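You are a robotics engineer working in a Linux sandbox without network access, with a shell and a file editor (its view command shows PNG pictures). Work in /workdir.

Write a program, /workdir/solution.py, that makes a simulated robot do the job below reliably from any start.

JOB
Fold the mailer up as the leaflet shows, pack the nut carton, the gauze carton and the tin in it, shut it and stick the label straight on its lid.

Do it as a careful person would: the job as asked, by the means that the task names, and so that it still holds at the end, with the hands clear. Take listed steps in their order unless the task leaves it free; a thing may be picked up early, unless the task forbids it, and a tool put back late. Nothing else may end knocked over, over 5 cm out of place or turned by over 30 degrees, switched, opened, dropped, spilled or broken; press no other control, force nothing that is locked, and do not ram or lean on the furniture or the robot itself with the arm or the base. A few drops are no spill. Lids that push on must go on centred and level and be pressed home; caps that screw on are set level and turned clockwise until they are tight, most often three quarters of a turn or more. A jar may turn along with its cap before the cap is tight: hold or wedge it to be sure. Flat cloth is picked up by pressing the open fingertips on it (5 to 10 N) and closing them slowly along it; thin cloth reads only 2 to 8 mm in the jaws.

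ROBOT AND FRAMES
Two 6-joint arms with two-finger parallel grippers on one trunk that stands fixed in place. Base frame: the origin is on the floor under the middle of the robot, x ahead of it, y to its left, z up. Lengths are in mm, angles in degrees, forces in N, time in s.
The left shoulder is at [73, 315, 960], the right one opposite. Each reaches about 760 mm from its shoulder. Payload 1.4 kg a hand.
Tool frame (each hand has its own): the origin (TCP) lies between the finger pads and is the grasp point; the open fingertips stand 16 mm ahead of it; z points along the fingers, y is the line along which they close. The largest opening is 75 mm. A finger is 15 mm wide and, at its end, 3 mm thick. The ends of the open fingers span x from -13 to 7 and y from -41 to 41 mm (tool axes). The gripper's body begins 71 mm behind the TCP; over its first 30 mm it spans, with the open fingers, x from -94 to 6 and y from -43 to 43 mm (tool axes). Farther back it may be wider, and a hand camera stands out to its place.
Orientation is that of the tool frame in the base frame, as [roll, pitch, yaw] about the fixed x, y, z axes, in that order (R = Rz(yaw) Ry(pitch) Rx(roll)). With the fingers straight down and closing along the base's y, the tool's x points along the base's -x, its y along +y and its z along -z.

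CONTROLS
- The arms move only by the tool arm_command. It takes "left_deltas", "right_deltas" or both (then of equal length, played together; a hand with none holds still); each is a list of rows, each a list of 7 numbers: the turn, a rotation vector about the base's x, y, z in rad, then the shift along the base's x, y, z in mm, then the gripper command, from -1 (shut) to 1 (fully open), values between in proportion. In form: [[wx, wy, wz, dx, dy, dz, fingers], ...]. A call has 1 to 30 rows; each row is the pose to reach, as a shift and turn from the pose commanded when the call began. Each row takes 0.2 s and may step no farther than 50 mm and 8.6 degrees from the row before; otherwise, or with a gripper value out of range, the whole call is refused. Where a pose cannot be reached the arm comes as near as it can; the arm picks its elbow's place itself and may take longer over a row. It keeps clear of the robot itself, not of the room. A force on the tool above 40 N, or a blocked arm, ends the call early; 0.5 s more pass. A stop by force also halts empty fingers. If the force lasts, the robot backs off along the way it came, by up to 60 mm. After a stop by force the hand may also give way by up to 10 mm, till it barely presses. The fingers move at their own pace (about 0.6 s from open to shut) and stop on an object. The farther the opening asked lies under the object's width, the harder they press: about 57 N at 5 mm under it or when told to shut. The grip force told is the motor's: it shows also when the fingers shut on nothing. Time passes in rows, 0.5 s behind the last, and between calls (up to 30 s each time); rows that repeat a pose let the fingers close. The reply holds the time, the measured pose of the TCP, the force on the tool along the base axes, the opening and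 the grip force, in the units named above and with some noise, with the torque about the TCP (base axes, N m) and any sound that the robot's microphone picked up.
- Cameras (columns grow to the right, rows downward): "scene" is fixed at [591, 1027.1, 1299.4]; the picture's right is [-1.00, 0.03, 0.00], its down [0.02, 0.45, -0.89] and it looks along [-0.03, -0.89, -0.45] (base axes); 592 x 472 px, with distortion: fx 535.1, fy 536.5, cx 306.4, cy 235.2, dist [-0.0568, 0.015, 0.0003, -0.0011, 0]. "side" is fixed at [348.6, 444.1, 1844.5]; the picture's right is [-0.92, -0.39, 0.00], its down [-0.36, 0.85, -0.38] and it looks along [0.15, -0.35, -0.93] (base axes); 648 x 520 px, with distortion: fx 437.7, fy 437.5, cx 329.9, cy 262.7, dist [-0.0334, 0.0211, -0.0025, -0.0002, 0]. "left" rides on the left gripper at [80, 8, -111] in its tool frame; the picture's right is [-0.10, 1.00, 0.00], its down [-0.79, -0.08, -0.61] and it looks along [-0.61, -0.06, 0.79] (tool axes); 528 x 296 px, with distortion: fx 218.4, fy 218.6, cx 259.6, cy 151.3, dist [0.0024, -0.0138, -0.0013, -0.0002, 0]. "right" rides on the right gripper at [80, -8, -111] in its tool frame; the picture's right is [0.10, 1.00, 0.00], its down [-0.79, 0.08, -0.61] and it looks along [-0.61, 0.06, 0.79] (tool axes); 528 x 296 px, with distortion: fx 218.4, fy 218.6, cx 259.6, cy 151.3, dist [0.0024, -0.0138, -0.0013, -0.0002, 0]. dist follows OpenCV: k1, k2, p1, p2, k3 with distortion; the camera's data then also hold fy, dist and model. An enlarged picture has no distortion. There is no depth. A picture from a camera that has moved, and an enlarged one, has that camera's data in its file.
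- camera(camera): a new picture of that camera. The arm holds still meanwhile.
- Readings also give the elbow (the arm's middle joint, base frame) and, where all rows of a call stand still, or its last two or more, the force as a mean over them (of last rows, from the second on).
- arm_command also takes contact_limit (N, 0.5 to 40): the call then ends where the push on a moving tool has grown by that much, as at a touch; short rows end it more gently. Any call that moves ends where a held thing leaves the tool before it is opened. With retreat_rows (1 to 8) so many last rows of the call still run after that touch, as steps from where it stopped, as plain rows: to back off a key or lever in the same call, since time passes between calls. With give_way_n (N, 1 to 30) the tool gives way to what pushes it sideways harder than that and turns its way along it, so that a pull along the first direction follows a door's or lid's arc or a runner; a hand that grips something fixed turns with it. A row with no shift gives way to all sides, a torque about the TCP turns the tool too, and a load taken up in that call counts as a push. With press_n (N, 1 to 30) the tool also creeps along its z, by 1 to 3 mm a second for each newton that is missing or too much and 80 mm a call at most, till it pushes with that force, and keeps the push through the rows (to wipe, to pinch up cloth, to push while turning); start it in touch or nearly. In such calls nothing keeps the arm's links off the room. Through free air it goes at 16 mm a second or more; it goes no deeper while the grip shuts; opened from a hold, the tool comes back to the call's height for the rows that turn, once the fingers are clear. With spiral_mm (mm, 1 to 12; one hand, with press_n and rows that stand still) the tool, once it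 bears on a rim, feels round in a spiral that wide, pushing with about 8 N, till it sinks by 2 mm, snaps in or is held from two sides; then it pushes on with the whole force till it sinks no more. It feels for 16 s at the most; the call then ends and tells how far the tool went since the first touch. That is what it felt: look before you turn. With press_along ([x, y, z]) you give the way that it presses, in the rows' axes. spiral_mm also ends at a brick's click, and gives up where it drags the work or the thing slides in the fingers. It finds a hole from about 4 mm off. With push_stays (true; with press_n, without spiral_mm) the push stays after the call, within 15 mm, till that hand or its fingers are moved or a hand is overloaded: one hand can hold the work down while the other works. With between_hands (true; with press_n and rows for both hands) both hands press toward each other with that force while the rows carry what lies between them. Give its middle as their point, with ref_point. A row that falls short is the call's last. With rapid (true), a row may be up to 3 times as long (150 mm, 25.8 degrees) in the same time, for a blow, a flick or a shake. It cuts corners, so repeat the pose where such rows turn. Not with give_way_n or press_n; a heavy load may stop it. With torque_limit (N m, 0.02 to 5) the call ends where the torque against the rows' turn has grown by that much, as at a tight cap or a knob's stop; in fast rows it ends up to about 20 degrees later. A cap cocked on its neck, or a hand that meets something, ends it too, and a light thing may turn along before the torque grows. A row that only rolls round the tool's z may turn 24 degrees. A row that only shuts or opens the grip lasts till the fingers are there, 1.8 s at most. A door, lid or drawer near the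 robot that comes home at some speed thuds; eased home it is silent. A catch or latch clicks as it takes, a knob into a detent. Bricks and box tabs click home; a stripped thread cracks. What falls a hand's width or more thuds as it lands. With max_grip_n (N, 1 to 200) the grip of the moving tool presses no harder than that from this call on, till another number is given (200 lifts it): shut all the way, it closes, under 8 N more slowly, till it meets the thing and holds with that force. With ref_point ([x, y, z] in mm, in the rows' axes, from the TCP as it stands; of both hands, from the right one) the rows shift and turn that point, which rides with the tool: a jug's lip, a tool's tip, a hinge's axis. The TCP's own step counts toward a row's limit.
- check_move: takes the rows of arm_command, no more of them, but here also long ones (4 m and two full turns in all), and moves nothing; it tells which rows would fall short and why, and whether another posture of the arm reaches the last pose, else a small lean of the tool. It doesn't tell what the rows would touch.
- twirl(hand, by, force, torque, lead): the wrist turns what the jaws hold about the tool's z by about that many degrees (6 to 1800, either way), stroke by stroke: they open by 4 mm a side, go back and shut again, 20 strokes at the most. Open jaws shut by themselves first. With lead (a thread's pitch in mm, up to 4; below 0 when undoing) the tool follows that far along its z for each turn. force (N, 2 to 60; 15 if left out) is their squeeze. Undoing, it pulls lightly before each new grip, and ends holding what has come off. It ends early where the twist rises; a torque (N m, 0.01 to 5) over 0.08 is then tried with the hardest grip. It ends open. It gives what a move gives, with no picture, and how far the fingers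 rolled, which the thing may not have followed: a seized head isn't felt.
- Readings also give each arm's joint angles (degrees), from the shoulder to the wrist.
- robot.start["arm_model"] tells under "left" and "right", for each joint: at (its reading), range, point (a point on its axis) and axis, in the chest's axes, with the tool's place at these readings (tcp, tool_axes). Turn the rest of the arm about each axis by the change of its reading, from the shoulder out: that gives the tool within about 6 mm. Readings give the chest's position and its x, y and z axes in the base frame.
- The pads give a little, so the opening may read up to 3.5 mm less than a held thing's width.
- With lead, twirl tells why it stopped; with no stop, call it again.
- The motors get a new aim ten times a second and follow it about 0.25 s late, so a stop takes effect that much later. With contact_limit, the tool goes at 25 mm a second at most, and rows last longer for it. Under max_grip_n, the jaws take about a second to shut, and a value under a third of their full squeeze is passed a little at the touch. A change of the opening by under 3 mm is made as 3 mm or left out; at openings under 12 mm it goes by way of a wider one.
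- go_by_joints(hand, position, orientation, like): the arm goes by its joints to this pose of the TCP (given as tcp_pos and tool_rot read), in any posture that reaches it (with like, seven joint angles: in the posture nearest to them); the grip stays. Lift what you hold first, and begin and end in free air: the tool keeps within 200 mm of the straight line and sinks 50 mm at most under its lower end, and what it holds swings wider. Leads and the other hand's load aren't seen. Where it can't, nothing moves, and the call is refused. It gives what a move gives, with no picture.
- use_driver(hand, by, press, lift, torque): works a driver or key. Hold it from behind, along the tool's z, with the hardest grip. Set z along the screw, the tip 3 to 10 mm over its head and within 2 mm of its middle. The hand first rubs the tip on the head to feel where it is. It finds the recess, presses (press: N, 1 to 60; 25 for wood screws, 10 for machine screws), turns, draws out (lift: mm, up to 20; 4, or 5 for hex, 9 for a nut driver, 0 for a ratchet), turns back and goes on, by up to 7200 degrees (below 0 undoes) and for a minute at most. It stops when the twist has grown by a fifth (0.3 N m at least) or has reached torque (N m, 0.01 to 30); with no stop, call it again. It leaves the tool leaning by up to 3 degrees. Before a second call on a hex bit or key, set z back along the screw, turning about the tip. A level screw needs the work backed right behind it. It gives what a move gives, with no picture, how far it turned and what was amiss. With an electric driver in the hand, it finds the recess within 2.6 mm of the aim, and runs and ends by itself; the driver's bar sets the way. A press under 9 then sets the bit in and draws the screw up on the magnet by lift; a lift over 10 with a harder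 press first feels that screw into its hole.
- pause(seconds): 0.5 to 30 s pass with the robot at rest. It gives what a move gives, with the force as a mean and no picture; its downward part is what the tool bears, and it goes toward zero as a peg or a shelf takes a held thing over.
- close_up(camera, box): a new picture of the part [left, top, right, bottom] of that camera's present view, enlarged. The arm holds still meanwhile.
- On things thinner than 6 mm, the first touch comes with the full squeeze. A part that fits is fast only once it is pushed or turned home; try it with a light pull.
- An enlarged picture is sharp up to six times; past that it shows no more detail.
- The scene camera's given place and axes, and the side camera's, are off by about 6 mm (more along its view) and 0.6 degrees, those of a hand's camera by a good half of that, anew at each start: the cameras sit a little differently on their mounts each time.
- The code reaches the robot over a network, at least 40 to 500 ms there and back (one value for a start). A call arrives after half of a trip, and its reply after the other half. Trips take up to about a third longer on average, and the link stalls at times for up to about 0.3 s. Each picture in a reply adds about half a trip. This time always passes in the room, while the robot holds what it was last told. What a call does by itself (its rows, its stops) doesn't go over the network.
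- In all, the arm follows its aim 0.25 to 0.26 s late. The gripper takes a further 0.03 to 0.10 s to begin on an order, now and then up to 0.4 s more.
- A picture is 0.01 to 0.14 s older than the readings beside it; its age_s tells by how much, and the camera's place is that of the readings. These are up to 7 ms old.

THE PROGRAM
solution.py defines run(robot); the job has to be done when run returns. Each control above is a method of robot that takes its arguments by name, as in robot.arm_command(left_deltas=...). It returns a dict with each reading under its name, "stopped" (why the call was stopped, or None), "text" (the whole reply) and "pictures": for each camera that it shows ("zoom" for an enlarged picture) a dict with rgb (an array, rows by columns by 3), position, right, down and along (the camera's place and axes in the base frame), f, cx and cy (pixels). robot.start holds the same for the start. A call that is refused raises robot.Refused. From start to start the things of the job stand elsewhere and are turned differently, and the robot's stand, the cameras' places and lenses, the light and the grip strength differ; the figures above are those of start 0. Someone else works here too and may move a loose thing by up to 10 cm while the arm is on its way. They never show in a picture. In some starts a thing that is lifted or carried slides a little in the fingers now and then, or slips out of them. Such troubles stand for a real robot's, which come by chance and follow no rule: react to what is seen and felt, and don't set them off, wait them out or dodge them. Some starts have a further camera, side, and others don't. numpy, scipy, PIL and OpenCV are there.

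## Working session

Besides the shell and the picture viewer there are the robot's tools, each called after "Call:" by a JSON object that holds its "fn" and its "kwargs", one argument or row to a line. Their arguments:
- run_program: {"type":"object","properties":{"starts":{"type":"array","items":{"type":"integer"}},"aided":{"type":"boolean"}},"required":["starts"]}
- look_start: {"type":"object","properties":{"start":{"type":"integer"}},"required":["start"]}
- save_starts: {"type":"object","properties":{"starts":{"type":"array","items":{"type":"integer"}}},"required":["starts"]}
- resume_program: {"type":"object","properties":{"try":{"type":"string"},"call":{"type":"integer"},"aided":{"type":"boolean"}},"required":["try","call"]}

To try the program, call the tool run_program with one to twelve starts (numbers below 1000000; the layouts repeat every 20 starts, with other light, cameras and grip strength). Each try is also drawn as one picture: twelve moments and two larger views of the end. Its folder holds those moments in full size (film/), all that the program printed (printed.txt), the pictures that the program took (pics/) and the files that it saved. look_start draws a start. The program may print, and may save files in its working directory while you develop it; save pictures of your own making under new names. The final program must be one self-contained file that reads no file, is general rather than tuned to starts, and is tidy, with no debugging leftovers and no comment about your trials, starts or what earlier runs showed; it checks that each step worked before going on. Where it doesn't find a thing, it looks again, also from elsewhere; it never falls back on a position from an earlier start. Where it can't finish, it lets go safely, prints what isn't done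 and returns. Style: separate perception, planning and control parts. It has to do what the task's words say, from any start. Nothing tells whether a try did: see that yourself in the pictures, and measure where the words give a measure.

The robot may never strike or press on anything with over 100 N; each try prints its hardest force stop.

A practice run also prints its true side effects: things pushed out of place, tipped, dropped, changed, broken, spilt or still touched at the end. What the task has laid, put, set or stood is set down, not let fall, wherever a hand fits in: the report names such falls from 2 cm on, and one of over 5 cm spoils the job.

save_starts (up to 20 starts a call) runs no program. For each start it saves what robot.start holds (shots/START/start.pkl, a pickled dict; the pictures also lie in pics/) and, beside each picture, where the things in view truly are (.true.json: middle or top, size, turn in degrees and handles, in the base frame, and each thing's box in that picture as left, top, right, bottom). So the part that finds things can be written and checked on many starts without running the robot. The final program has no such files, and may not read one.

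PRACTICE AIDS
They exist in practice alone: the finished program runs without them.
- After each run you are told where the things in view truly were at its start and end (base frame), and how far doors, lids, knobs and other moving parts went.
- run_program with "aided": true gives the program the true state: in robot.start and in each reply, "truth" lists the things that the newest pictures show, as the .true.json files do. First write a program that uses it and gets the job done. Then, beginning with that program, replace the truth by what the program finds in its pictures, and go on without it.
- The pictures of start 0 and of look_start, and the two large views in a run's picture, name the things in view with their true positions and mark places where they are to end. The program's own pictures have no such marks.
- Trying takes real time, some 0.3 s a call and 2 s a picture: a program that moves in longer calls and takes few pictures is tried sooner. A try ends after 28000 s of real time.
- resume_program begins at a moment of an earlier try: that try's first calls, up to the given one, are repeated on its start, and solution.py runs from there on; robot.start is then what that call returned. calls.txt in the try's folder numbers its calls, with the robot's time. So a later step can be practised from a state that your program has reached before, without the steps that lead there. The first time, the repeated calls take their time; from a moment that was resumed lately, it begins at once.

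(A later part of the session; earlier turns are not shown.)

View /workdir/runs/074_start1/film.png

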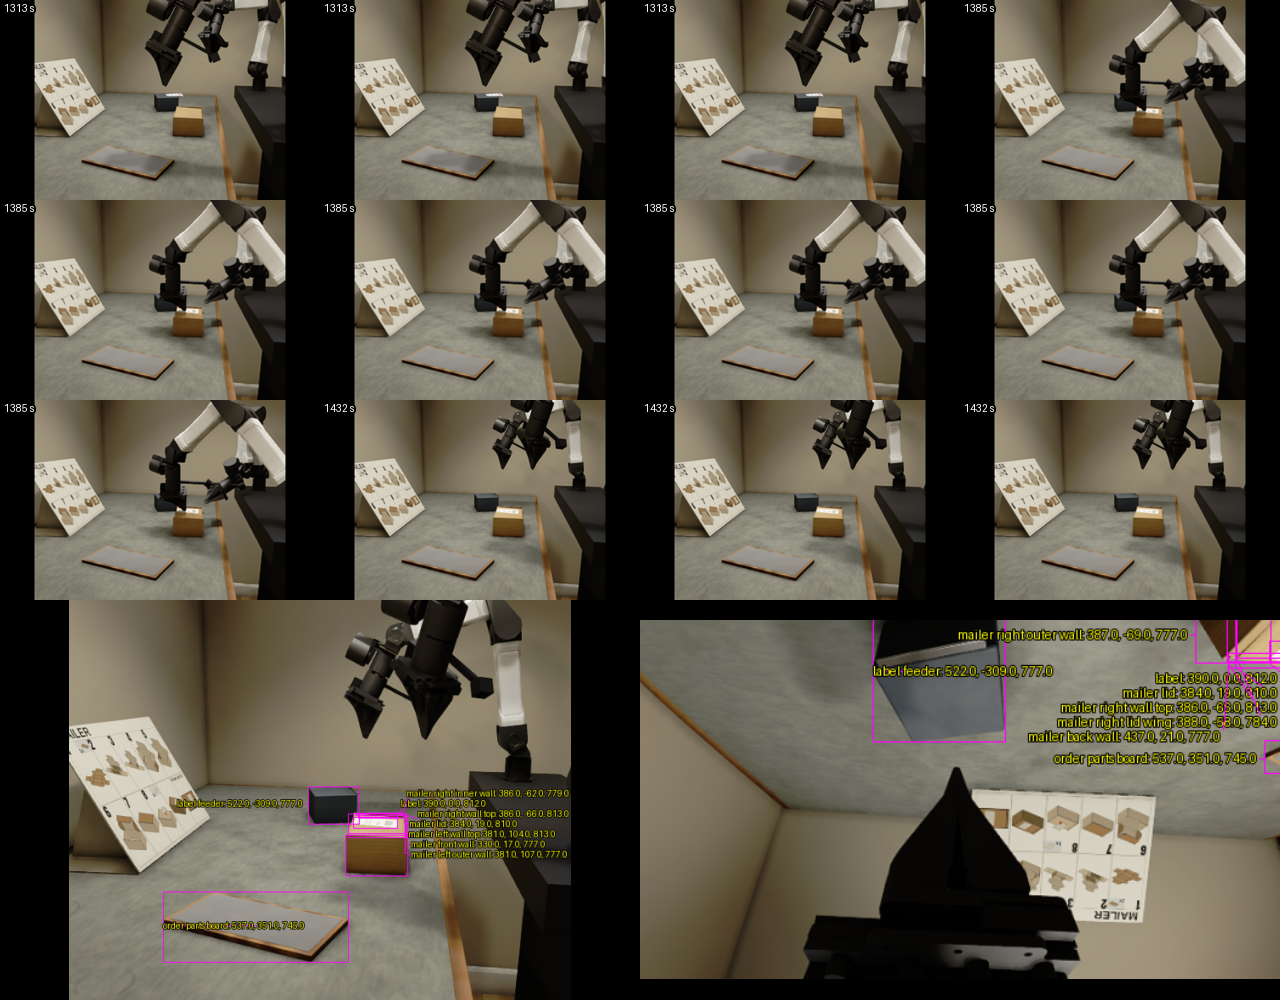

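```bash
cd /workdir
cat src/geo.py src/model.py
```

```text
from functools import lru_cache, partial
from heapq import heappop, heappush
from itertools import count, product

import cv2
import numpy as np
from scipy.optimize import nnls
from scipy.spatial import ConvexHull
from scipy.spatial.transform import Rotation

TABLE = 740.0
UP = np.array([0.0, 0.0, 1.0])


def vec(*v):
    return np.array(v, float)


def unit(v):
    v = np.asarray(v, float)
    return v / np.linalg.norm(v)


def rot(axis, degrees):
    return cv2.Rodrigues(unit(axis) * np.radians(degrees))[0]


def rot_of(rotvec):
    return cv2.Rodrigues(np.asarray(rotvec, float))[0]


def rotvec_of(R):
    return Rotation.from_matrix(R).as_rotvec()


def frame(R=None, p=None):
    T = np.eye(4)
    if R is not None:
        T[:3, :3] = R
    if p is not None:
        T[:3, 3] = p
    return T


def about(pivot, axis, degrees):
    R = rot(axis, degrees)
    return frame(R, pivot - R @ pivot)


def inverse(T):
    return frame(T[:3, :3].T, -T[:3, :3].T @ T[:3, 3])


def apply(T, points):
    return np.asarray(points, float) @ T[:3, :3].T + T[:3, 3]


def flat_frame(x, y, yaw, z=TABLE):
    return frame(rot(UP, yaw), (x, y, z))


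def yaw_of(T):
    return np.degrees(np.arctan2(T[1, 0], T[0, 0]))


def wrap(a, period=360.0):
    return (a + period / 2) % period - period / 2


def blend(A, B, s):
    return frame(rot_of(s * rotvec_of(B[:3, :3] @ A[:3, :3].T)) @ A[:3, :3], (1 - s) * A[:3, 3] + s * B[:3, 3])


def apart(A, B):
    """Distance (mm) and angle (degrees) between two poses."""
    return (np.linalg.norm(A[:3, 3] - B[:3, 3]),
            np.degrees(np.linalg.norm(rotvec_of(B[:3, :3] @ A[:3, :3].T))))


def aim(z, x):
    """Tool orientation with the fingers along z and the camera's side towards x."""
    z = unit(z)
    y = unit(np.cross(z, x))
    return np.column_stack([np.cross(y, z), y, z])


BASE = {'left': vec(60, 300, 960), 'right': vec(60, -300, 960)}
SIDE = {'left': 1.0, 'right': -1.0}
LIMITS = np.array([[-148, 173], [-88, 118], [2, 175], [-88, 88], [2, 178], [-118, 118]], float)
UPPER, FORE, FORE_BEND, WRIST = 264.0, np.hypot(245, 60), np.arctan2(60, 245), 74.0
WRIST_IN_TOOL = vec(-44, 0, -166.3)


def joints_for(hand, T):
    """Joint angles (degrees) that put the tool at T, or None out of reach."""
    w = apply(T, WRIST_IN_TOOL) - BASE[hand]
    swing = np.arctan2(w[1], w[0])
    c, s = np.cos(swing), np.sin(swing)
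    R = np.array([[c, s, 0], [-s, c, 0], [0, 0, 1]]) @ T[:3, :3]
    pitch = np.arctan2(-R[2, 2], R[0, 2])
    yaw = np.arcsin(np.clip(R[1, 2], -1, 1))
    roll = np.arctan2(R[1, 0], R[1, 1])
    r = np.hypot(w[0], w[1]) - 20 - WRIST * np.cos(pitch)
    z = w[2] + WRIST * np.sin(pitch)
    bend = (r * r + z * z - UPPER ** 2 - FORE ** 2) / (2 * UPPER * FORE)
    if abs(bend) > 1:
        return None
    bend = np.arccos(bend)
    q2 = np.arctan2(r, z) - np.arctan2(FORE * np.sin(bend), UPPER + FORE * np.cos(bend))
    q3 = bend + FORE_BEND
    q4 = pitch - q2 - (q3 - np.pi / 2)
    k = SIDE[hand]
    return np.degrees([-k * swing, q2, q3, q4, np.pi / 2 + k * yaw, -k * roll])


def link_frames(hand, q):
    """Frames after each of the six joints, then the tool's."""
    k = SIDE[hand]
    steps = [(BASE[hand], UP, -k * q[0]), ((20, 0, 0), (0, 1, 0), q[1]), ((0, 0, UPPER), (0, 1, 0), q[2] - 90),
             ((245, 0, 60), (0, 1, 0), q[3]), ((WRIST, 0, 0), UP, k * (q[4] - 90)), ((0, 0, 0), (1, 0, 0), -k * q[5])]
    T, out = np.eye(4), []
    for p, axis, angle in steps:
        T = T @ frame(rot(axis, angle), p)
        out.append(T)
    return out + [T @ frame(rot((0, 1, 0), 90), (166.3, 0, -44))]


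CARD = 3.0


def _mirrored(half):
    return half + [(-x, y) for x, y in half[::-1]]


def _panels():
    """name: (parent, point on the crease, direction in which the panel leaves it, outline, indices of creased edges)."""
    ear = [(85, 56.8), (129.7, 56.8), (133.6, 60.7), (133.6, 106.2), (108.9, 120.3), (85, 122)]
    panels = {
        'base': (None, (0, 0), (1, 0), _mirrored([(88.3, -54.1), (88.3, 54.1)]), (0, 1, 2, 3)),
        'front': ('base', (0, -54.1), (0, -1), _mirrored([(1e-3, -113), (5.4, -114.5), (9.4, -118.5), (10.9, -123.9),
                                                          (85, -123.9), (85, -54.1)]), (4, 5, 6)),
        'back': ('base', (0, 54.1), (0, 1), _mirrored([(85, 54.1), (85, 125.2)]), (0, 1, 2, 3)),
        'lid': ('back', (0, 125.2), (0, 1), _mirrored([(77, 125.2), (77, 229)]), (0, 1, 2, 3)),
        'tuck': ('lid', (0, 229), (0, 1), _mirrored([(71.9, 229), (71.9, 270.6), (70.3, 278.6), (65.5, 286),
                                                     (58.4, 290.7), (50.2, 292.4)]), (11,)),
    }
    for tag, k in (('L', -1), ('R', 1)):
        sided = {
            'front_ear': ('front', 85, [(x, -y) for x, y in ear], (5,)),
            'back_ear': ('back', 85, ear, (5,)),
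            'outer': ('base', 88.3, [(88.3, -55), (159.2, -55), (159.2, 55), (88.3, 55)], (1, 3)),
            'top': ('outer' + tag, 159.2, [(159.2, -51), (166.1, -51), (166.1, 51), (159.2, 51)], (1, 3)),
            'inner': ('top' + tag, 166.1, [(166.1, -51), (233, -47.9), (233, -38.5), (235.8, -37), (235.8, -19),
                                           (233, -17.5), (233, 17.5), (235.8, 19), (235.8, 37), (233, 38.5),
                                           (233, 47.9), (166.1, 51)], (11,)),
            'wing': ('lid', 77, [(77, 126.8), (86.5, 128), (96.8, 131.7), (107.2, 137.7), (117.3, 146.3),
                                 (127.5, 157.2), (137.7, 170.3), (137.7, 199.7), (77, 221.3)], (8,)),
        }
        for name, (parent, x0, outline, creased) in sided.items():
            panels[name + tag] = (parent, (k * x0, 0), (k, 0), [(k * x, y) for x, y in outline], creased)
    return panels


PANELS = _panels()
CREASES = [name for name in PANELS if name != 'base']


def resting_edge(folds, tag):
    """How far out on this side the mailer touches the table."""
    return 90.0 if folds.get('outer' + tag, 0.0) > 10 else 236.0


def panel_frames(base, folds):
    """For each panel, the frame that takes its points in the flat blank to where they are. Beside the creases'
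    angles, folds may hold the tilt by which the whole mailer has rocked back on its back crease, its roll to one
    side (to the right if positive), and another place (x, y, yaw) for it."""
    if 'place' in folds:
        base = flat_frame(*folds['place'])
    roll = folds.get('roll', 0.0)
    if roll:
        base = base @ about(vec(np.sign(roll) * resting_edge(folds, 'LR'[int(roll > 0)]), 0, 0), (0, 1, 0), roll)
    frames = {'base': base @ about(vec(*PANELS['back'][1], CARD / 2), (-1, 0, 0), folds.get('tilt', 0.0))}
    for name in CREASES:
        parent, point, out = PANELS[name][:3]
        frames[name] = frames[parent] @ about(vec(*point, CARD / 2), (out[1], -out[0], 0), folds.get(name, 0.0))
    return frames


def crease_line(frames, crease):
    """A point on a crease, and the axis about which its panel folds up."""
    F, (_, point, out) = frames[crease], PANELS[crease][:3]
    return apply(F, (*point, CARD / 2)), F[:3, :3] @ (out[1], -out[0], 0)


BOARD, ITEM_HEIGHT = 10.0, 17.0
ITEMS = {'gauze carton': (52, 44), 'tin': (48, 48), 'nut carton': (42, 72)}


def block(x0, x1, y0, y1, z0, z1):
    return np.array([(x, y, z) for x in (x0, x1) for y in (y0, y1) for z in (z0, z1)], float)


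def hand_solids(hand, gap):
    """Convex pieces of a gripper (corner points, tool frame): fingers first, then body and camera."""
    sections = [(16, -3.5, 2), (-9, -21, 5.5), (-35, -45, 16), (-49, -62, 22), (-62, -93, 22)]
    solids = []
    for k in (-1, 1):
        rings = [[(x, k * (gap / 2 + y), z) for x in (back, 6.5) for y in (0, thick)] for z, back, thick in sections]
        solids += [np.array(a + b, float) for a, b in zip(rings, rings[1:])]
    wide = max(43, gap / 2 + 22)
    y = 8 * SIDE[hand]
    return solids + [block(-94, 6.5, -wide, wide, -71, -60), block(-88, 4, -43, 43, -90, -71),
                     block(-94, -12, -32, 32, -200, -90), block(-12, 80, y - 6, y + 6, -128, -116),
                     block(74, 106, y - 13, y + 13, -138, -105)]


ARM_SOLIDS = [(1, block(-35, 35, -38, 38, -35, 300)), (2, block(-35, 280, -38, 38, 20, 95)),
              (3, block(-30, 105, -35, 35, -30, 100))]


def hand_camera_mount(hand):
    return MOUNTS[hand]


MOUNTS = {}


class View:
    """A picture with its camera; pose takes camera axes (right, down, along) to the base frame."""

    def __init__(self, picture, camera=None, postures=None):
        self.rgb, self.camera, self.postures = picture['rgb'], camera, postures
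        u, _, vt = np.linalg.svd(np.column_stack([picture['right'], picture['down'], picture['along']]))
        self.pose = self.given = frame(u @ vt, picture['position'])
        if camera in BASE:
            self.mount = hand_camera_mount(camera)
        self.f = vec(picture['f'], picture.get('fy', picture['f']))
        self.centre = vec(picture['cx'], picture['cy'])
        self.dist = np.array(picture.get('dist', np.zeros(5)), float)
        self.size = vec(self.rgb.shape[1], self.rgb.shape[0])
        self.mask = np.zeros(self.rgb.shape[:2], np.uint8)
        log = np.log(cv2.GaussianBlur(self.rgb.astype(np.float32), (0, 0), 0.7) + 40)
        red = np.exp(log[..., 0])
        level = cv2.GaussianBlur(cv2.dilate(red, np.ones((9, 9))), (0, 0), 2)
        tint = cv2.GaussianBlur(log[..., 0] - log[..., 2], (0, 0), 0.7)
        self.slope_x, self.slope_y = (np.dstack([cv2.Sobel(red, -1, *d, scale=1 / 8) / level,
                                                 cv2.Sobel(tint, -1, *d, scale=1 / 8)]) for d in ((1, 0), (0, 1)))
        self.card = np.clip((tint - 0.15) / 0.1, 0, 1)

    def project(self, points, pose=None):
        c = apply(inverse(self.pose if pose is None else pose), points)
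        n = np.clip(c[..., :2] / np.maximum(c[..., 2:], 5.0), -20, 20)
        x, y = n[..., 0], n[..., 1]
        r2 = np.minimum(x * x + y * y, 2.2)
        k1, k2, p1, p2 = self.dist[:4]
        xs, ys = np.clip(x, -1.5, 1.5), np.clip(y, -1.5, 1.5)
        bent = np.stack([2 * p1 * xs * ys + p2 * (r2 + 2 * xs * xs), p1 * (r2 + 2 * ys * ys) + 2 * p2 * xs * ys], -1)
        return (n * (1 + k1 * r2 + k2 * r2 * r2)[..., None] + bent) * self.f + self.centre

    def rays(self, pixels):
        K = np.array([[self.f[0], 0, self.centre[0]], [0, self.f[1], self.centre[1]], [0, 0, 1]])
        n = cv2.undistortPoints(np.asarray(pixels, float).reshape(-1, 1, 2), K, self.dist)[:, 0]
        return np.column_stack([n, np.ones(len(n))]) @ self.pose[:3, :3].T

    def on_level(self, pixels, z):
        d = self.rays(pixels)
        return self.pose[:3, 3] + d * ((z - self.pose[2, 3]) / np.minimum(d[:, 2], -1e-3))[:, None]

    def inside(self, pixels, border=2):
        return ((pixels >= border) & (pixels <= self.size - 1 - border)).all(-1)


def sample(image, pixels):
    p = np.asarray(pixels, np.float32)
    flat = p.reshape(-1, p.shape[-2] if p.ndim > 2 else 1, 2)
    out = cv2.remap(image, flat[..., 0], flat[..., 1], cv2.INTER_LINEAR, borderMode=cv2.BORDER_REPLICATE)
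    return out.reshape(p.shape[:-1] + image.shape[2:])
```

```bash
cd /workdir && cat src/world.py
```

```text
HANDS = ('left', 'right')
TIP = vec(1.5, 0, 16)
TIP_CORNER = vec(6.0, 0, 15.7)
LINK_MASSES = ((1, 1.47, (0, 0, 130)), (2, 0.98, (120, 0, 54)), (3, 0.47, (60, 0, 55)), (4, 0.4, (0, 0, 0)),
               (5, 0.7, (70, 0, 0)))
MID_JOINTS = vec(35, 40, 85, 35, 90, 0)
STIFFNESS = vec(80, 80, 80, 10, 10, 10)


def small_move(p):
    """Pose from a rotation vector in degrees and a shift."""
    return frame(rot_of(np.radians(p[:3])), p[3:6])


def joint_axes(hand, frames):
    k = SIDE[hand]
    return np.array([-k * frames[0][:3, 2], frames[1][:3, 1], frames[2][:3, 1], frames[3][:3, 1],
                     k * frames[4][:3, 2], -k * frames[5][:3, 0]])


def joint_levers(hand, frames, point):
    """How a point that rides on the tool moves with each joint (mm per radian)."""
    return np.cross(joint_axes(hand, frames), point - np.array([F[:3, 3] for F in frames[:6]]))


def strain(hand, q, push):
    """How far (degrees) the soft joints' aims have to lie beyond them for the fingertips to push with this force."""
    frames = link_frames(hand, q)
    return np.degrees(joint_levers(hand, frames, apply(frames[6], TIP)) @ push / 1000 / STIFFNESS)


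def weight_torques(hand, q):
    frames, torque = link_frames(hand, q), np.zeros(6)
    for link, mass, centre in LINK_MASSES:
        torque[:link + 1] -= 9.81e-3 * mass * joint_levers(hand, frames, apply(frames[link], centre))[:link + 1, 2]
    return torque


class Posture:
    """What one arm reads: joint angles, the way each joint last moved, and the opening."""

    def __init__(self, hand, q, heading, gap):
        self.hand, self.q, self.heading, self.gap = hand, np.array(q, float), np.array(heading, float), gap
        self.weight = weight_torques(hand, self.q)

    def true_frames(self, p):
        """Link frames under the arm errors p: zero, gain, sag and play of the joints, the foot's seat, the wrist."""
        q = self.q + p[0:6] + p[6:12] * (self.q - MID_JOINTS) / 100 + p[12:18] * self.weight - p[18:24] * self.heading
        foot = frame(p=BASE[self.hand])
        seat = foot @ small_move(p[24:30]) @ inverse(foot)
        frames = [seat @ F for F in link_frames(self.hand, q)]
        stretch = p[36] * frames[1][:3, 2] + p[37] * frames[2][:3, 0] + p[38] * frames[3][:3, 0] + \
            p[39] * frames[2][:3, 1] + frames[6][:3, :3] @ p[40:43]
        frames[6][:3, 3] += stretch
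        return frames


ARM_MEAN = np.r_[np.zeros(12), 0, .03, .2, .3, .2, 0, .18, .08, .05, .03, .12, .05, np.zeros(19)]
ARM_SPREAD = np.r_[1, 1, 1, 1.8, 1.8, 2.5, [1.0] * 6, 0, .08, .15, .4, .6, 0, [.06] * 6, .3, .3, .1, 1.5, 1.5, 1.5,
                   .4, .4, .4, 2.5, 2.5, 3.5, [.7] * 4, .3, .3, .5] + 1e-4


def _edge_samples():
    """Points along the cut edges: panel index, place in the flat blank, outward normal."""
    rows = []
    for index, (name, (_, _, _, outline, creased)) in enumerate(PANELS.items()):
        o = np.array(outline, float)
        turn = np.sign(cv2.contourArea(o.astype(np.float32), True))
        for i, (a, b) in enumerate(zip(o, np.roll(o, -1, 0))):
            length = np.linalg.norm(b - a)
            if i in creased or length < 5 or (name.startswith('inner') and i in (3, 7)):
                continue
            n, t = int(length / 5) + 1, (b - a) / length
            rows += [(index, *(a + (b - a) * (j + .5) / n), turn * t[1], -turn * t[0]) for j in range(n)]
    rows += [(0, k * x, j * y, k * n, 0) for k in (-1, 1) for j in (-1, 1) for y in (21, 26, 31, 36)
             for x, n in ((78.7, 1), (83.4, -1))]
    rows = np.array(rows)
    return rows[:, 0].astype(int), rows[:, 1:3], rows[:, 3:5]


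EDGE_PANEL, EDGE_POINT, EDGE_NORMAL = _edge_samples()
MAP_ORIGIN = vec(-340, -230)


def _outline_maps():
    """For each panel, the distance (mm, below zero within it) from its outline, on a millimetre grid."""
    maps = {}
    for name, panel in PANELS.items():
        mask = np.zeros((630, 680), np.uint8)
        cv2.fillPoly(mask, [np.round((np.array(panel[3]) - MAP_ORIGIN) * 16).astype(np.int32)], 1, shift=4)
        maps[name] = cv2.distanceTransform(1 - mask, cv2.DIST_L2, 5) - cv2.distanceTransform(mask, cv2.DIST_L2, 5)
    return maps


OUTLINE_MAPS = _outline_maps()


def off_outline(name, flat):
    cells = np.clip(np.round(flat[..., :2] - MAP_ORIGIN), 0, (679, 629)).astype(int)
    return OUTLINE_MAPS[name][cells[..., 1], cells[..., 0]]


def carried_by(crease):
    """The panels that turn with a crease."""
    out = [crease]
    for name in CREASES:
        if PANELS[name][0] in out:
            out.append(name)
    return out


CARRIES = np.array([[name in carried_by(crease) for name in PANELS] for crease in CREASES])
ANGLES = {'tilt': 3, **{name: 6 + i for i, name in enumerate(CREASES)}}


class World:
    """Running estimate (a Kalman filter) of the mailer's place and folds and of the errors of arms and cameras."""

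    def __init__(self):
        parts = [('place', np.zeros(6), [30, 30, .05, .02, .02, 10]), ('folds', np.zeros(16), np.full(16, .05))]
        parts += [(hand, ARM_MEAN, ARM_SPREAD) for hand in HANDS]
        parts += [(camera, np.zeros(6), [.6, .6, .6, 6, 6, 10]) for camera in ('scene', 'side')]
        self.at, n = {}, 0
        for name, mean, _ in parts:
            self.at[name] = np.arange(n, n + len(mean))
            n += len(mean)
        self.x = np.concatenate([p[1] for p in parts])
        self.cov = np.diag(np.concatenate([p[2] for p in parts]) ** 2.0)

    @property
    def base(self):
        x, y, z, _, roll, yaw = self.x[:6]
        return flat_frame(x, y, yaw, TABLE + z) @ small_move([0, roll, 0, 0, 0, 0])

    @property
    def ground(self):
        """The mailer's frame, laid flat on the table."""
        return flat_frame(self.x[0], self.x[1], self.x[5])

    @property
    def folds(self):
        return {name: self.x[index] for name, index in ANGLES.items()}

    def panels(self, **folds):
        return panel_frames(self.base, {**self.folds, **folds})

    def tool(self, posture):
        return posture.true_frames(self.x[self.at[posture.hand]])[-1]

    def _forget(self, index, value, spread):
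        self.cov[index, :] = self.cov[:, index] = 0
        self.cov[index, index] = spread ** 2
        if value is not None:
            self.x[index] = value

    def expect(self, crease, angle=None, spread=10.0):
        self._forget(ANGLES[crease], angle, spread)

    def doubt(self, crease):
        i = ANGLES[crease]
        return np.sqrt(self.cov[i, i])

    def may_have_slid(self, mm, degrees, to=None):
        if to is not None:
            self.x[[0, 1, 5]] = to[0, 3], to[1, 3], yaw_of(to)
        self.cov[[0, 1, 5], [0, 1, 5]] += vec(mm, mm, degrees) ** 2

    def camera_pose(self, view, p=None):
        p = self.x[self.at[view.camera]] if p is None else p
        if view.camera in HANDS:
            return view.postures[view.camera].true_frames(p)[-1] @ view.mount @ small_move(p[30:36])
        return view.given @ small_move(p)

    def _camera_slopes(self, view):
        """How the camera moves in its own axes with each of its error terms."""
        p = self.x[self.at[view.camera]]
        back = inverse(self.camera_pose(view, p))
        steps = [back @ self.camera_pose(view, p + 1e-3 * e) for e in np.eye(len(p))]
        return np.array([np.r_[np.degrees([D[2, 1], D[0, 2], D[1, 0]]), D[:3, 3]] for D in steps]).T / 1e-3

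    def robot_mask(self, view):
        """The pixels in which the robot's arms may stand."""
        mask = np.zeros(view.rgb.shape[:2], np.uint8)
        back = inverse(view.pose)
        for hand, posture in view.postures.items():
            frames = posture.true_frames(self.x[self.at[hand]])
            solids = [apply(frames[6], s) for s in hand_solids(hand, posture.gap)]
            if hand == view.camera:
                solids, slack = solids[:-2], 1.5
            else:
                solids += [apply(frames[link], s) for link, s in ARM_SOLIDS]
                slack = 4.0
            for solid in solids:
                depth = apply(back, solid)[:, 2]
                if depth.max() > 20:
                    hull = cv2.convexHull(np.round(view.project(solid)).astype(np.int32))
                    cv2.fillConvexPoly(mask, hull, 1)
                    cv2.polylines(mask, [hull], True, 1, 1 + int(2 * slack * view.f[0] / max(depth.mean(), 60)))
        return mask

    def edges_in(self, view, frames, which=slice(None)):
        """The edge samples on the faces turned to the camera: points, pixels, normals in the picture,
        width of the dark cut face in pixels, and whether nothing hides them."""
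        eye = view.pose[:3, 3]
        panel = EDGE_PANEL[which]
        F = np.array([frames[name] for name in PANELS])[panel]
        points = np.einsum('nij,nj->ni', F[:, :3, :2], EDGE_POINT[which]) + F[:, :3, 3]
        out = np.einsum('nij,nj->ni', F[:, :3, :2], EDGE_NORMAL[which])
        face = F[:, :3, 2]
        height = ((eye - points) * face).sum(1) - CARD / 2
        points = points + face * CARD * (height > 0)[:, None]
        face = face * np.sign(height)[:, None]
        pixels, ahead, beyond, under = view.project(np.array([points, points + np.cross(face, out), points + out,
                                                              points - CARD * face]))
        along = ahead - pixels
        normals = np.column_stack([along[:, 1], -along[:, 0]]) / (np.linalg.norm(along, axis=1)[:, None] + 1e-9)
        normals *= np.sign(((beyond - pixels) * normals).sum(1))[:, None]
        distance = np.linalg.norm(eye - points, axis=1)
        seen = view.inside(pixels, 4) & ((points - eye) @ view.pose[:3, 2] > 25) & (np.abs(height) > 0.08 * distance)
        seen &= sample(view.mask, pixels) == 0
        for index, name in enumerate(PANELS):
            back = inverse(frames[name])
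            p, e = apply(back, points), apply(back, eye)
            for level in (0.3, CARD - 0.3):
                t = (level - p[:, 2]) / (e[2] - p[:, 2] + 1e-9)
                hit = off_outline(name, p + t[:, None] * (e - p)) < 1.0
                seen &= ~(hit & (t * distance > 1.5) & (t < 1) & (panel != index))
        return points, pixels, normals, ((under - pixels) * normals).sum(1), seen

    def _slopes(self, view, frames, points, normals, panel):
        """How far each edge sample moves along its normal with the mailer's terms, and with the camera's pose."""
        here = view.project(points)
        pull = np.column_stack([((view.project(points + .01 * e) - here) * normals).sum(1) / .01 for e in np.eye(3)])
        degree = np.pi / 180
        turn = np.cross(points - self.base[:3, 3], pull) * degree
        pivot, axis = crease_line(frames, 'back')
        columns = [pull, -np.cross(points - pivot, pull) @ axis[:, None] * degree, turn @ self.ground[:3, 1:3]]
        for crease, carried in zip(CREASES, CARRIES):
            pivot, axis = crease_line(frames, crease)
            columns.append((np.cross(points - pivot, pull) @ axis * degree * carried[panel])[:, None])
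        R = view.pose[:3, :3]
        return np.hstack(columns), -np.hstack([np.cross(points - view.pose[:3, 3], pull) @ R * degree, pull @ R])

    def observe(self, views, rounds=7):
        """Fit the model's edges to the pictures. Returns, for each panel, how many samples were found of how many
        should have been seen."""
        n = len(self.x)
        wobble = np.concatenate([[.08] * 3 + [.35] * 3 if v.camera in HANDS else [.004] * 3 + [.05] * 3 for v in views])
        prior = np.zeros((n + len(wobble),) * 2)
        prior[:n, :n], prior[n:, n:] = self.cov, np.diag(wobble ** 2)
        start = np.r_[self.x, np.zeros(len(wobble))]
        state, cov, firm = start.copy(), prior, np.linalg.inv(prior)
        slopes = [self._camera_slopes(v) for v in views]
        for step in range(rounds):
            frames, batches = self.panels(), []
            counts = np.zeros((len(PANELS), 2), int)
            for k, view in enumerate(views):
                own = np.arange(n + 6 * k, n + 6 * k + 6)
                view.pose = self.camera_pose(view) @ small_move(state[own])
                if step % 3 == 0:
                    view.mask = self.robot_mask(view)
                points, pixels, normals, cut, seen = self.edges_in(view, frames)
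                if not seen.any():
                    continue
                J = np.zeros((seen.sum(), len(state)))
                J[:, :22], J[:, own] = self._slopes(view, frames, points[seen], normals[seen], EDGE_PANEL[seen])
                J[:, self.at[view.camera]] = J[:, own] @ slopes[k]
                scale = view.f[0] / np.linalg.norm(points[seen] - view.pose[:3, 3], axis=1)
                noise = np.hypot(0.45, 0.4 * scale)
                unsure = np.sqrt(((J @ (prior * 0.2 ** step + (cov if step else 0))) * J).sum(1))
                window = np.hypot(unsure, noise)
                offset, found = find_edges(view, pixels[seen], normals[seen], cut[seen], window)
                np.add.at(counts, EDGE_PANEL[seen], np.column_stack([found & (np.abs(offset) < 2 * noise), found | True]))
                batches.append((J[found], offset[found], noise[found], window[found]))
            if not batches:
                break
            J, offset, noise, window = (np.concatenate(b) for b in zip(*batches))
            change = np.zeros(len(state))
            for narrow in (2.0, 1.2, 0.8, 0.6):
                width = np.maximum(narrow * window, 1.5 * noise)
                weight = 1 / (1 + ((offset - J @ change) / width) ** 2) ** 2 / (noise ** 2 + (0.5 * window) ** 2)
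                cov = np.linalg.inv(firm + J.T @ (J * weight[:, None]))
                change = cov @ (J.T @ (weight * offset) - firm @ (state - start))
            state += change
            self.x = state[:n].copy()
        self.cov = (cov[:n, :n] + cov[:n, :n].T) / 2
        return dict(zip(PANELS, counts))

    def observe_fingertips(self, view):
        """Find the hand camera's seat from where its picture shows the fingertips. Returns how many it found."""
        hand = view.camera
        gap, terms = view.postures[hand].gap, self.at[hand][30:36]
        corners = [TIP_CORNER + (0, y, 0) for y in ([0] if gap < 2 else [-gap / 2 - 1, gap / 2 + 1])]
        found = 0
        for corner in corners:
            def pixel(p, point=corner):
                return view.project(point, view.mount @ small_move(p))
            here = pixel(self.x[terms])
            seen = find_fingertip(view, here, unit(here - pixel(self.x[terms], corner - (0, 0, 5))))
            if seen is None:
                continue
            H = np.zeros((2, len(self.x)))
            H[:, terms] = np.array([(pixel(self.x[terms] + .01 * e) - here) / .01 for e in np.eye(6)]).T
            S = H @ self.cov @ H.T + np.eye(2) * (view.f[0] / 800) ** 2
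            if (seen - here) @ np.linalg.solve(S, seen - here) < 20:
                gain = self.cov @ H.T @ np.linalg.inv(S)
                self.x, self.cov = self.x + gain @ (seen - here), self.cov - gain @ S @ gain.T
                found += 1
        return found


def find_fingertip(view, guess, ahead):
    """The end of the dark finger that points along `ahead` near the pixel `guess`, against a light ground."""
    step = view.f[0] / 146 / 5
    across = vec(ahead[1], -ahead[0])
    a, b = np.mgrid[-60:61, -60:61] * step
    patch = sample(view.rgb, guess + a[..., None] * ahead + b[..., None] * across).astype(np.float32).mean(2)
    patch = cv2.GaussianBlur(patch, (0, 0), 0.8)
    dark, light = np.percentile(patch, 3), np.percentile(patch, 60)
    count, labels = cv2.connectedComponents((patch < (dark + light) / 2).astype(np.uint8))
    roots = labels[0][labels[0] > 0]
    if light - dark < 30 or not len(roots):
        return None
    rows, columns = np.nonzero(labels == np.bincount(roots).argmax())
    end = rows > rows.max() - 8
    if rows.max() > 115 or np.ptp(columns[end]) > 35:
        return None
    return guess + ((rows.max() - 60) * ahead + (columns[end].mean() - 60) * across) * step


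def edge_strength(view, pixels, normals, cut, offsets):
    """How much the picture looks like a card edge at these offsets along each sample's normal."""
    at = pixels[:, None] + normals[:, None] * offsets[..., None]
    along = np.column_stack([normals[:, 1], -normals[:, 0]])[:, None] * 1.5
    slope = sum(sample(view.slope_x, at + k * along) * normals[:, None, :1] +
                sample(view.slope_y, at + k * along) * normals[:, None, 1:] for k in (-1, 0, 1)) / 3
    darker, greyer = -slope[..., 0], np.maximum(-slope[..., 1], 0)
    strength = np.where((cut > 0.8)[:, None], np.maximum(darker, 0), np.maximum(darker, -0.6 * darker) + greyer)
    return strength * (view.inside(at) & (sample(view.mask, at) == 0))


def find_edges(view, pixels, normals, cut, window):
    """For each sample, the offset of the likeliest edge within about three windows, and whether there is one."""
    reach = np.clip(3 * window, 2.5, 45)
    half = int(np.clip(reach.max(), 10, 45))
    offsets = reach[:, None] * np.linspace(-1, 1, 2 * half + 1)
    strength = edge_strength(view, pixels, normals, cut, offsets)
    card = sample(view.card, pixels[:, None] + normals[:, None] * (offsets - 2.5)[..., None])
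    peak = (strength[:, 1:-1] >= strength[:, :-2]) & (strength[:, 1:-1] > strength[:, 2:])
    peak &= (strength[:, :-2] > 0) & (strength[:, 2:] > 0) & (strength[:, 1:-1] > 0.018)
    merit = (np.tanh(strength / 0.08) * (0.15 + card) * np.exp(-1.5 * (offsets / reach[:, None]) ** 2))[:, 1:-1] * peak
    rows, best = np.arange(len(pixels)), merit.argmax(1) + 1
    a, b, c = strength[rows, best - 1], strength[rows, best], strength[rows, best + 1]
    shift = 0.5 * (a - c) / np.minimum(a - 2 * b + c, -1e-9)
    return offsets[rows, best] + np.clip(shift, -1, 1) * reach / half, merit.max(1) > 0
```

```bash
cd /workdir && cat src/dev.py | head -95 | cut -c1-260; cat mk.sh fk.sh; ls runs | tr '\n' ' '; du -sh runs; ls -la runs/*/views.pkl | awk '{print $5, $9}' | sed 's/runs.//;s/.views.pkl//' | tr '\n' ';'
```

```text
# ---- development helpers (not in the final program)
import pickle, base64, zlib, time
np.set_printoptions(suppress=True, precision=1, linewidth=200)
SHORT={'front wall':'front','back wall':'back','lid':'lid','tuck flap':'tuck'}
for _s,_t in (('left','L'),('right','R')):
    for _a,_b in (('front ear','front_ear'),('back ear','back_ear'),('outer wall','outer'),('wall top','top'),('inner wall','inner'),('lid wing','wing')): SHORT[_s+' '+_a]=_b+_t
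def abbr(n): return n.replace('front_ear','fe').replace('back_ear','be').replace('outer','o').replace('inner','i').replace('wing','w').replace('top','t').replace('front','F').replace('back','B')
class DevRig(Rig):
    told={};known={};shots=[];truth={};fresh={};log=[];ncall=0
    def after_call(s):
        Rig.after_call(s)
        for l in s.reply['text'].split('\n'):
            if l and not l.startswith(('left_','right_','time','chest')) and 'allow a turn' not in l and 'so far' not in l: print('   !',l.replace('approached as far as the arm can','').replace('; the commanded pose is now the measured one','')[:130]);DevRig.n
        s.note(s.reply)
        with open('log.pkl','ab') as f: pickle.dump({h:(s.joints(h),joints_for(h,s.aimed[h]),s.heading[h],s.force(h),s.reply[h+'_torque'],s.push[h]) for h in HANDS if h not in s.adrift},f)
    def note(s,r):
        DevRig.fresh={}
        for t in r.get('truth',[]):
            s.truth[t['name']]=t
            if 'now' in t: DevRig.fresh[SHORT[t['name'][7:]]]=DevRig.known[SHORT[t['name'][7:]]]=t['now']
    def say(s,tag,hands=HANDS):
        Mi=inverse(s.world.ground);t=f"{tag:8s}"
        for h in hands:
            part=foremost(s.goal[h][:3,:3],-UP,s.gap[h]);p=apply(Mi@s.tool(h),part);c=apply(Mi@s.goal[h],part)
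            t+=f" {h[0]}{p} e{c-p} F{(Mi[:3,:3]@s.force(h)).round()}"
        m=s.truth.get('mailer')
        if m: t+=f" M{apply(Mi,m['centre']).round()} {wrap(m['yaw']-s.world.x[5]):.0f} {m['tilt']} "+' '.join(f'{abbr(n)}={a:.0f}' for n,a in s.fresh.items() if abs(a-s.told.get(n,0))>1.5);s.told.update({n:a for n,a in s.fresh.items() if abs(a-s.told.get(n,0))
        print(' '.join(t.split()).replace('[ ','['))
    def keep(s,v,overlay=False,tag=''):
        im=v.rgb.copy()
        if overlay:
            _,px,_,_,seen=s.world.edges_in(v,s.world.panels())
            for p in px[seen]: cv2.circle(im,(int(round(p[0])),int(round(p[1]))),1,(255,0,0),-1)
        k=min(400/im.shape[1],300/im.shape[0]);im=cv2.resize(im,None,fx=k,fy=k,interpolation=cv2.INTER_AREA)
        o=np.zeros((300,400,3),np.uint8);o[:im.shape[0],:im.shape[1]]=im[:300,:400];cv2.putText(o,f'{len(s.shots)} {tag}',(3,14),0,.5,(255,255,0));s.shots.append(o)
        ims=s.shots[(len(s.shots)-1)//16*16:];ims=ims+[o*0]*(-len(ims)%4)
        cv2.imwrite(f'mont{(len(s.shots)-1)//16}.jpg',np.vstack([np.hstack(ims[i:i+4]) for i in range(0,len(ims),4)])[...,::-1])
    def snap(s,cam='scene',at=(0,0,60),w=200,tag=''):
        if cam in HANDS: v=s.picture(cam)
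        else:
            c=apply(s.world.ground,at);R=s.cameras[cam].pose[:3,:3]
            v=s.picture(cam,[c+w*(R[:,0]+.75*R[:,1])*k for k in (-1,1)])
        s.keep(v,tag=tag);s.record([v],tag);return v
    def record(s,views,tag):
        d=dict(tag=tag,x=s.world.x.copy(),cov=s.world.cov.astype(float),fresh=dict(s.fresh),mailer=s.truth.get('mailer'),mounts=MOUNTS,
          views=[dict(camera=v.camera,post={h:(p.q,p.heading,p.gap) for h,p in v.postures.items()},pic=dict(rgb=cv2.imencode('.png',v.rgb)[1],right=v.given[:3,0],down=v.given[:3,1],along=v.given[:3,2],position=v.given[:3,3],f=v.f[0],fy=v.f[1],cx=v.centre[0],cy
        with open('views.pkl','ab') as f: pickle.dump(d,f)
    def checkpoint(s,name,extra=None):
        s.reply=s.robot.pause(seconds=0.5);s.note(s.reply)
        d={k:getattr(s,k) for k in s.__dict__ if k not in ('robot','world','reply','cameras','wait')}
        cams={n:dict(rgb=v.rgb.shape,right=v.given[:3,0],down=v.given[:3,1],along=v.given[:3,2],position=v.given[:3,3],f=v.f[0],fy=v.f[1],cx=v.centre[0],cy=v.centre[1],dist=v.dist) for n,v in s.cameras.items()}
        pickle.dump(dict(rig=d,world=s.world.__dict__,cams=cams,mounts=MOUNTS,extra=extra),open(f'ck_{name}_{s.reply["time_s"]}.pkl','wb'))
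def restore(robot,blob):
    d=pickle.loads(zlib.decompress(base64.b64decode(blob)))
    w=World();w.__dict__.update(d['world']);MOUNTS.update(d['mounts'])
    r=DevRig.__new__(DevRig);r.__dict__.update(d['rig']);r.robot=robot;r.world=w;r.reply=robot.start;r.note(robot.start)
    r.cameras={n:View(dict(c,rgb=np.zeros(c['rgb'],np.uint8)),n,r.postures()) for n,c in d['cams'].items()}
    r.extra=d['extra'];r.__dict__.setdefault('adrift',set())
    return w,r
def at(w,p,R,tip=TIP): return w.ground@frame(R,np.asarray(p,float)-R@tip)
class DevJob(Job):
    off=vec(4,0)
    def trace(s,tag,hand): s.rig.say(tag,[hand])
    def pair(s,hand,*a):
        t=time.time();work,hold=Job.pair(s,hand,*a);G=inverse(s.world.ground)
        A,B,C=G@work[2].pose,G@hold[-1].pose,G@work[-6].pose
        print(f'plan {time.time()-t:.0f}s work z',A[:3,2],'x',A[:3,0],'->',C[:3,2],C[:3,0],'hold',apply(B,TIP).round(),'z',B[:3,2],'x',B[:3,0]);return work,hold
    def plan(s,hand,stroke,*a):
        t=time.time();work=Job.plan(s,hand,stroke,*a);G=inverse(s.world.ground)
        if time.time()-t>6: print(f'plan {time.time()-t:.0f}s')
        return work
    def see(s,views):
        r,w=s.rig,s.world;m=r.truth['mailer'];stale=''.join(' ?'+abbr(k) for k in CREASES if k not in r.fresh)
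        got=dict(r.fresh)
        r.record(views,'look');r.say('look',[])
        d=54.1*(1-np.cos(np.radians(m['tilt'])))*rot(UP,m['yaw'])[:2,1]
        w.x[[0,1,5]]=*(m['centre'][:2]+s.off-d),m['yaw'];w.may_have_slid(1,1)
        for k in CREASES: w.expect(k,None,max(2,w.doubt(k)))
        for k,v in dict(got,tilt=m['tilt']).items(): w.expect(k,v,1)
        w.observe(views);print('   saw',w.x[[0,1,5]],' '.join(f'{abbr(n)}={a:.0f}' for n,a in w.folds.items() if n in got and abs(a-got[n])>3))
        r.keep(views[0],True)
_choose=Planner.choose
def _why(s,hand,options,path,arms=np.zeros((0,3)),**k):
    try: return _choose(s,hand,options,path,arms,**k)
    except Failed as e:
        if isinstance(path,list):
            print('  ',e,len(path));k=int(str(e).split()[-4])
            for st in path[max(0,k-1):k+1]:
                A=inverse(s.world.ground)@_why(s,hand,options,st,arms)[1][0].pose;print('   alone z',A[:3,2],'x',A[:3,0],apply(A,TIP))
            raise
        rows=[];E=np.zeros((0,3));rooms={}
        for o in [options[i] for i in s.random.permutation(len(options))[:400]]:
            row=[]
#!/bin/bash
# usage: mk.sh [run_dir checkpoint] < experiment   -> solution.py ; prints the call number to resume from
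cd /workdir
cat src/geo.py src/model.py src/world.py $(ls src/see.py src/plan.py 2>/dev/null) src/ctl.py $(ls src/job.py 2>/dev/null) src/dev.py > lib.py
cp lib.py solution.py
if [ -n "$1" ]; then python3 - "$1" "$2" <<'PY'
import sys,glob,zlib,base64
d=glob.glob(f'runs/{sys.argv[1]}*')[0]
f=sorted(glob.glob(f'{d}/ck_{sys.argv[2]}_*.pkl'))[0];t=float(f.split('_')[-1][:-4])
L=[l.split() for l in open(d+'/calls.txt') if 'pause' in l]
print('resume',d.split('/')[1],'call',min(L,key=lambda l:abs(float(l[1])-t))[:2],t)
open('solution.py','a').write(f"\nCK='{base64.b64encode(zlib.compress(open(f,'rb').read())).decode()}'\n")
PY
fi
cat >> solution.py
#!/bin/bash
cd /workdir; OMP_NUM_THREADS=1 python3 fake.py 2>&1 | grep -v '^ *[~^]' | awk '/^  File/{f=$0;getline;l=$0;next} {if(l!=""){print f;print l;l=""} print}'
002_start0 003_start3 004_start13 005_start1 006_start1 007_start1 007_start19 008_start1 009_start1 010_start1 011_start1 012_start1 013_start1 014_start1 015_start1 016_start1 017_start1 018_start1 019_start1 020_start1 021_start1 022_start1 023_start1 024_start1 025_start1 026_start1 027_start1 028_start1 029_start1 030_start1 031_start1 032_start1 033_start1 034_start1 035_start1 036_start1 037_start1 038_start1 039_start1 040_start1 041_start1 042_start1 043_start1 044_start1 045_start1 046_start1 047_start1 048_start1 049_start1 050_start1 051_start1 052_start1 053_start1 054_start1 055_start1 056_start1 057_start1 058_start1 059_start1 060_start1 061_start1 062_start1 063_start1 064_start1 065_start1 066_start1 067_start1 068_start1 069_start1 070_start1 071_start1 072_start1 073_start1 074_start1 392M	runs
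3828983 009_start1;1899996 010_start1;3872806 011_start1;4372729 015_start1;2003471 017_start1;500061 020_start1;2435285 021_start1;5238047 022_start1;520154 023_start1;1007450 028_start1;2599552 034_start1;2600496 036_start1;2706403 037_start1;2187718 038_start1;1100424 039_start1;1618493 040_start1;1626747 041_start1;1115721 042_start1;1831331 043_start1;1829998 044_start1;1736877 045_start1;7320522 046_start1;6650493 047_start1;10703298 049_start1;7782173 050_start1;1952639 051_start1;1619477 056_start1;1726981 057_start1;866830 058_start1;8192699 059_start1;4840314 060_start1;1362027 062_start1;1361039 063_start1;863004 064_start1;6351337 065_start1;9195605 066_start1;7698996 067_start1;13464645 068_start1;3961153 069_start1;8094706 070_start1;9522848 071_start1;11610586 072_start1;1401098 073_start1;
```

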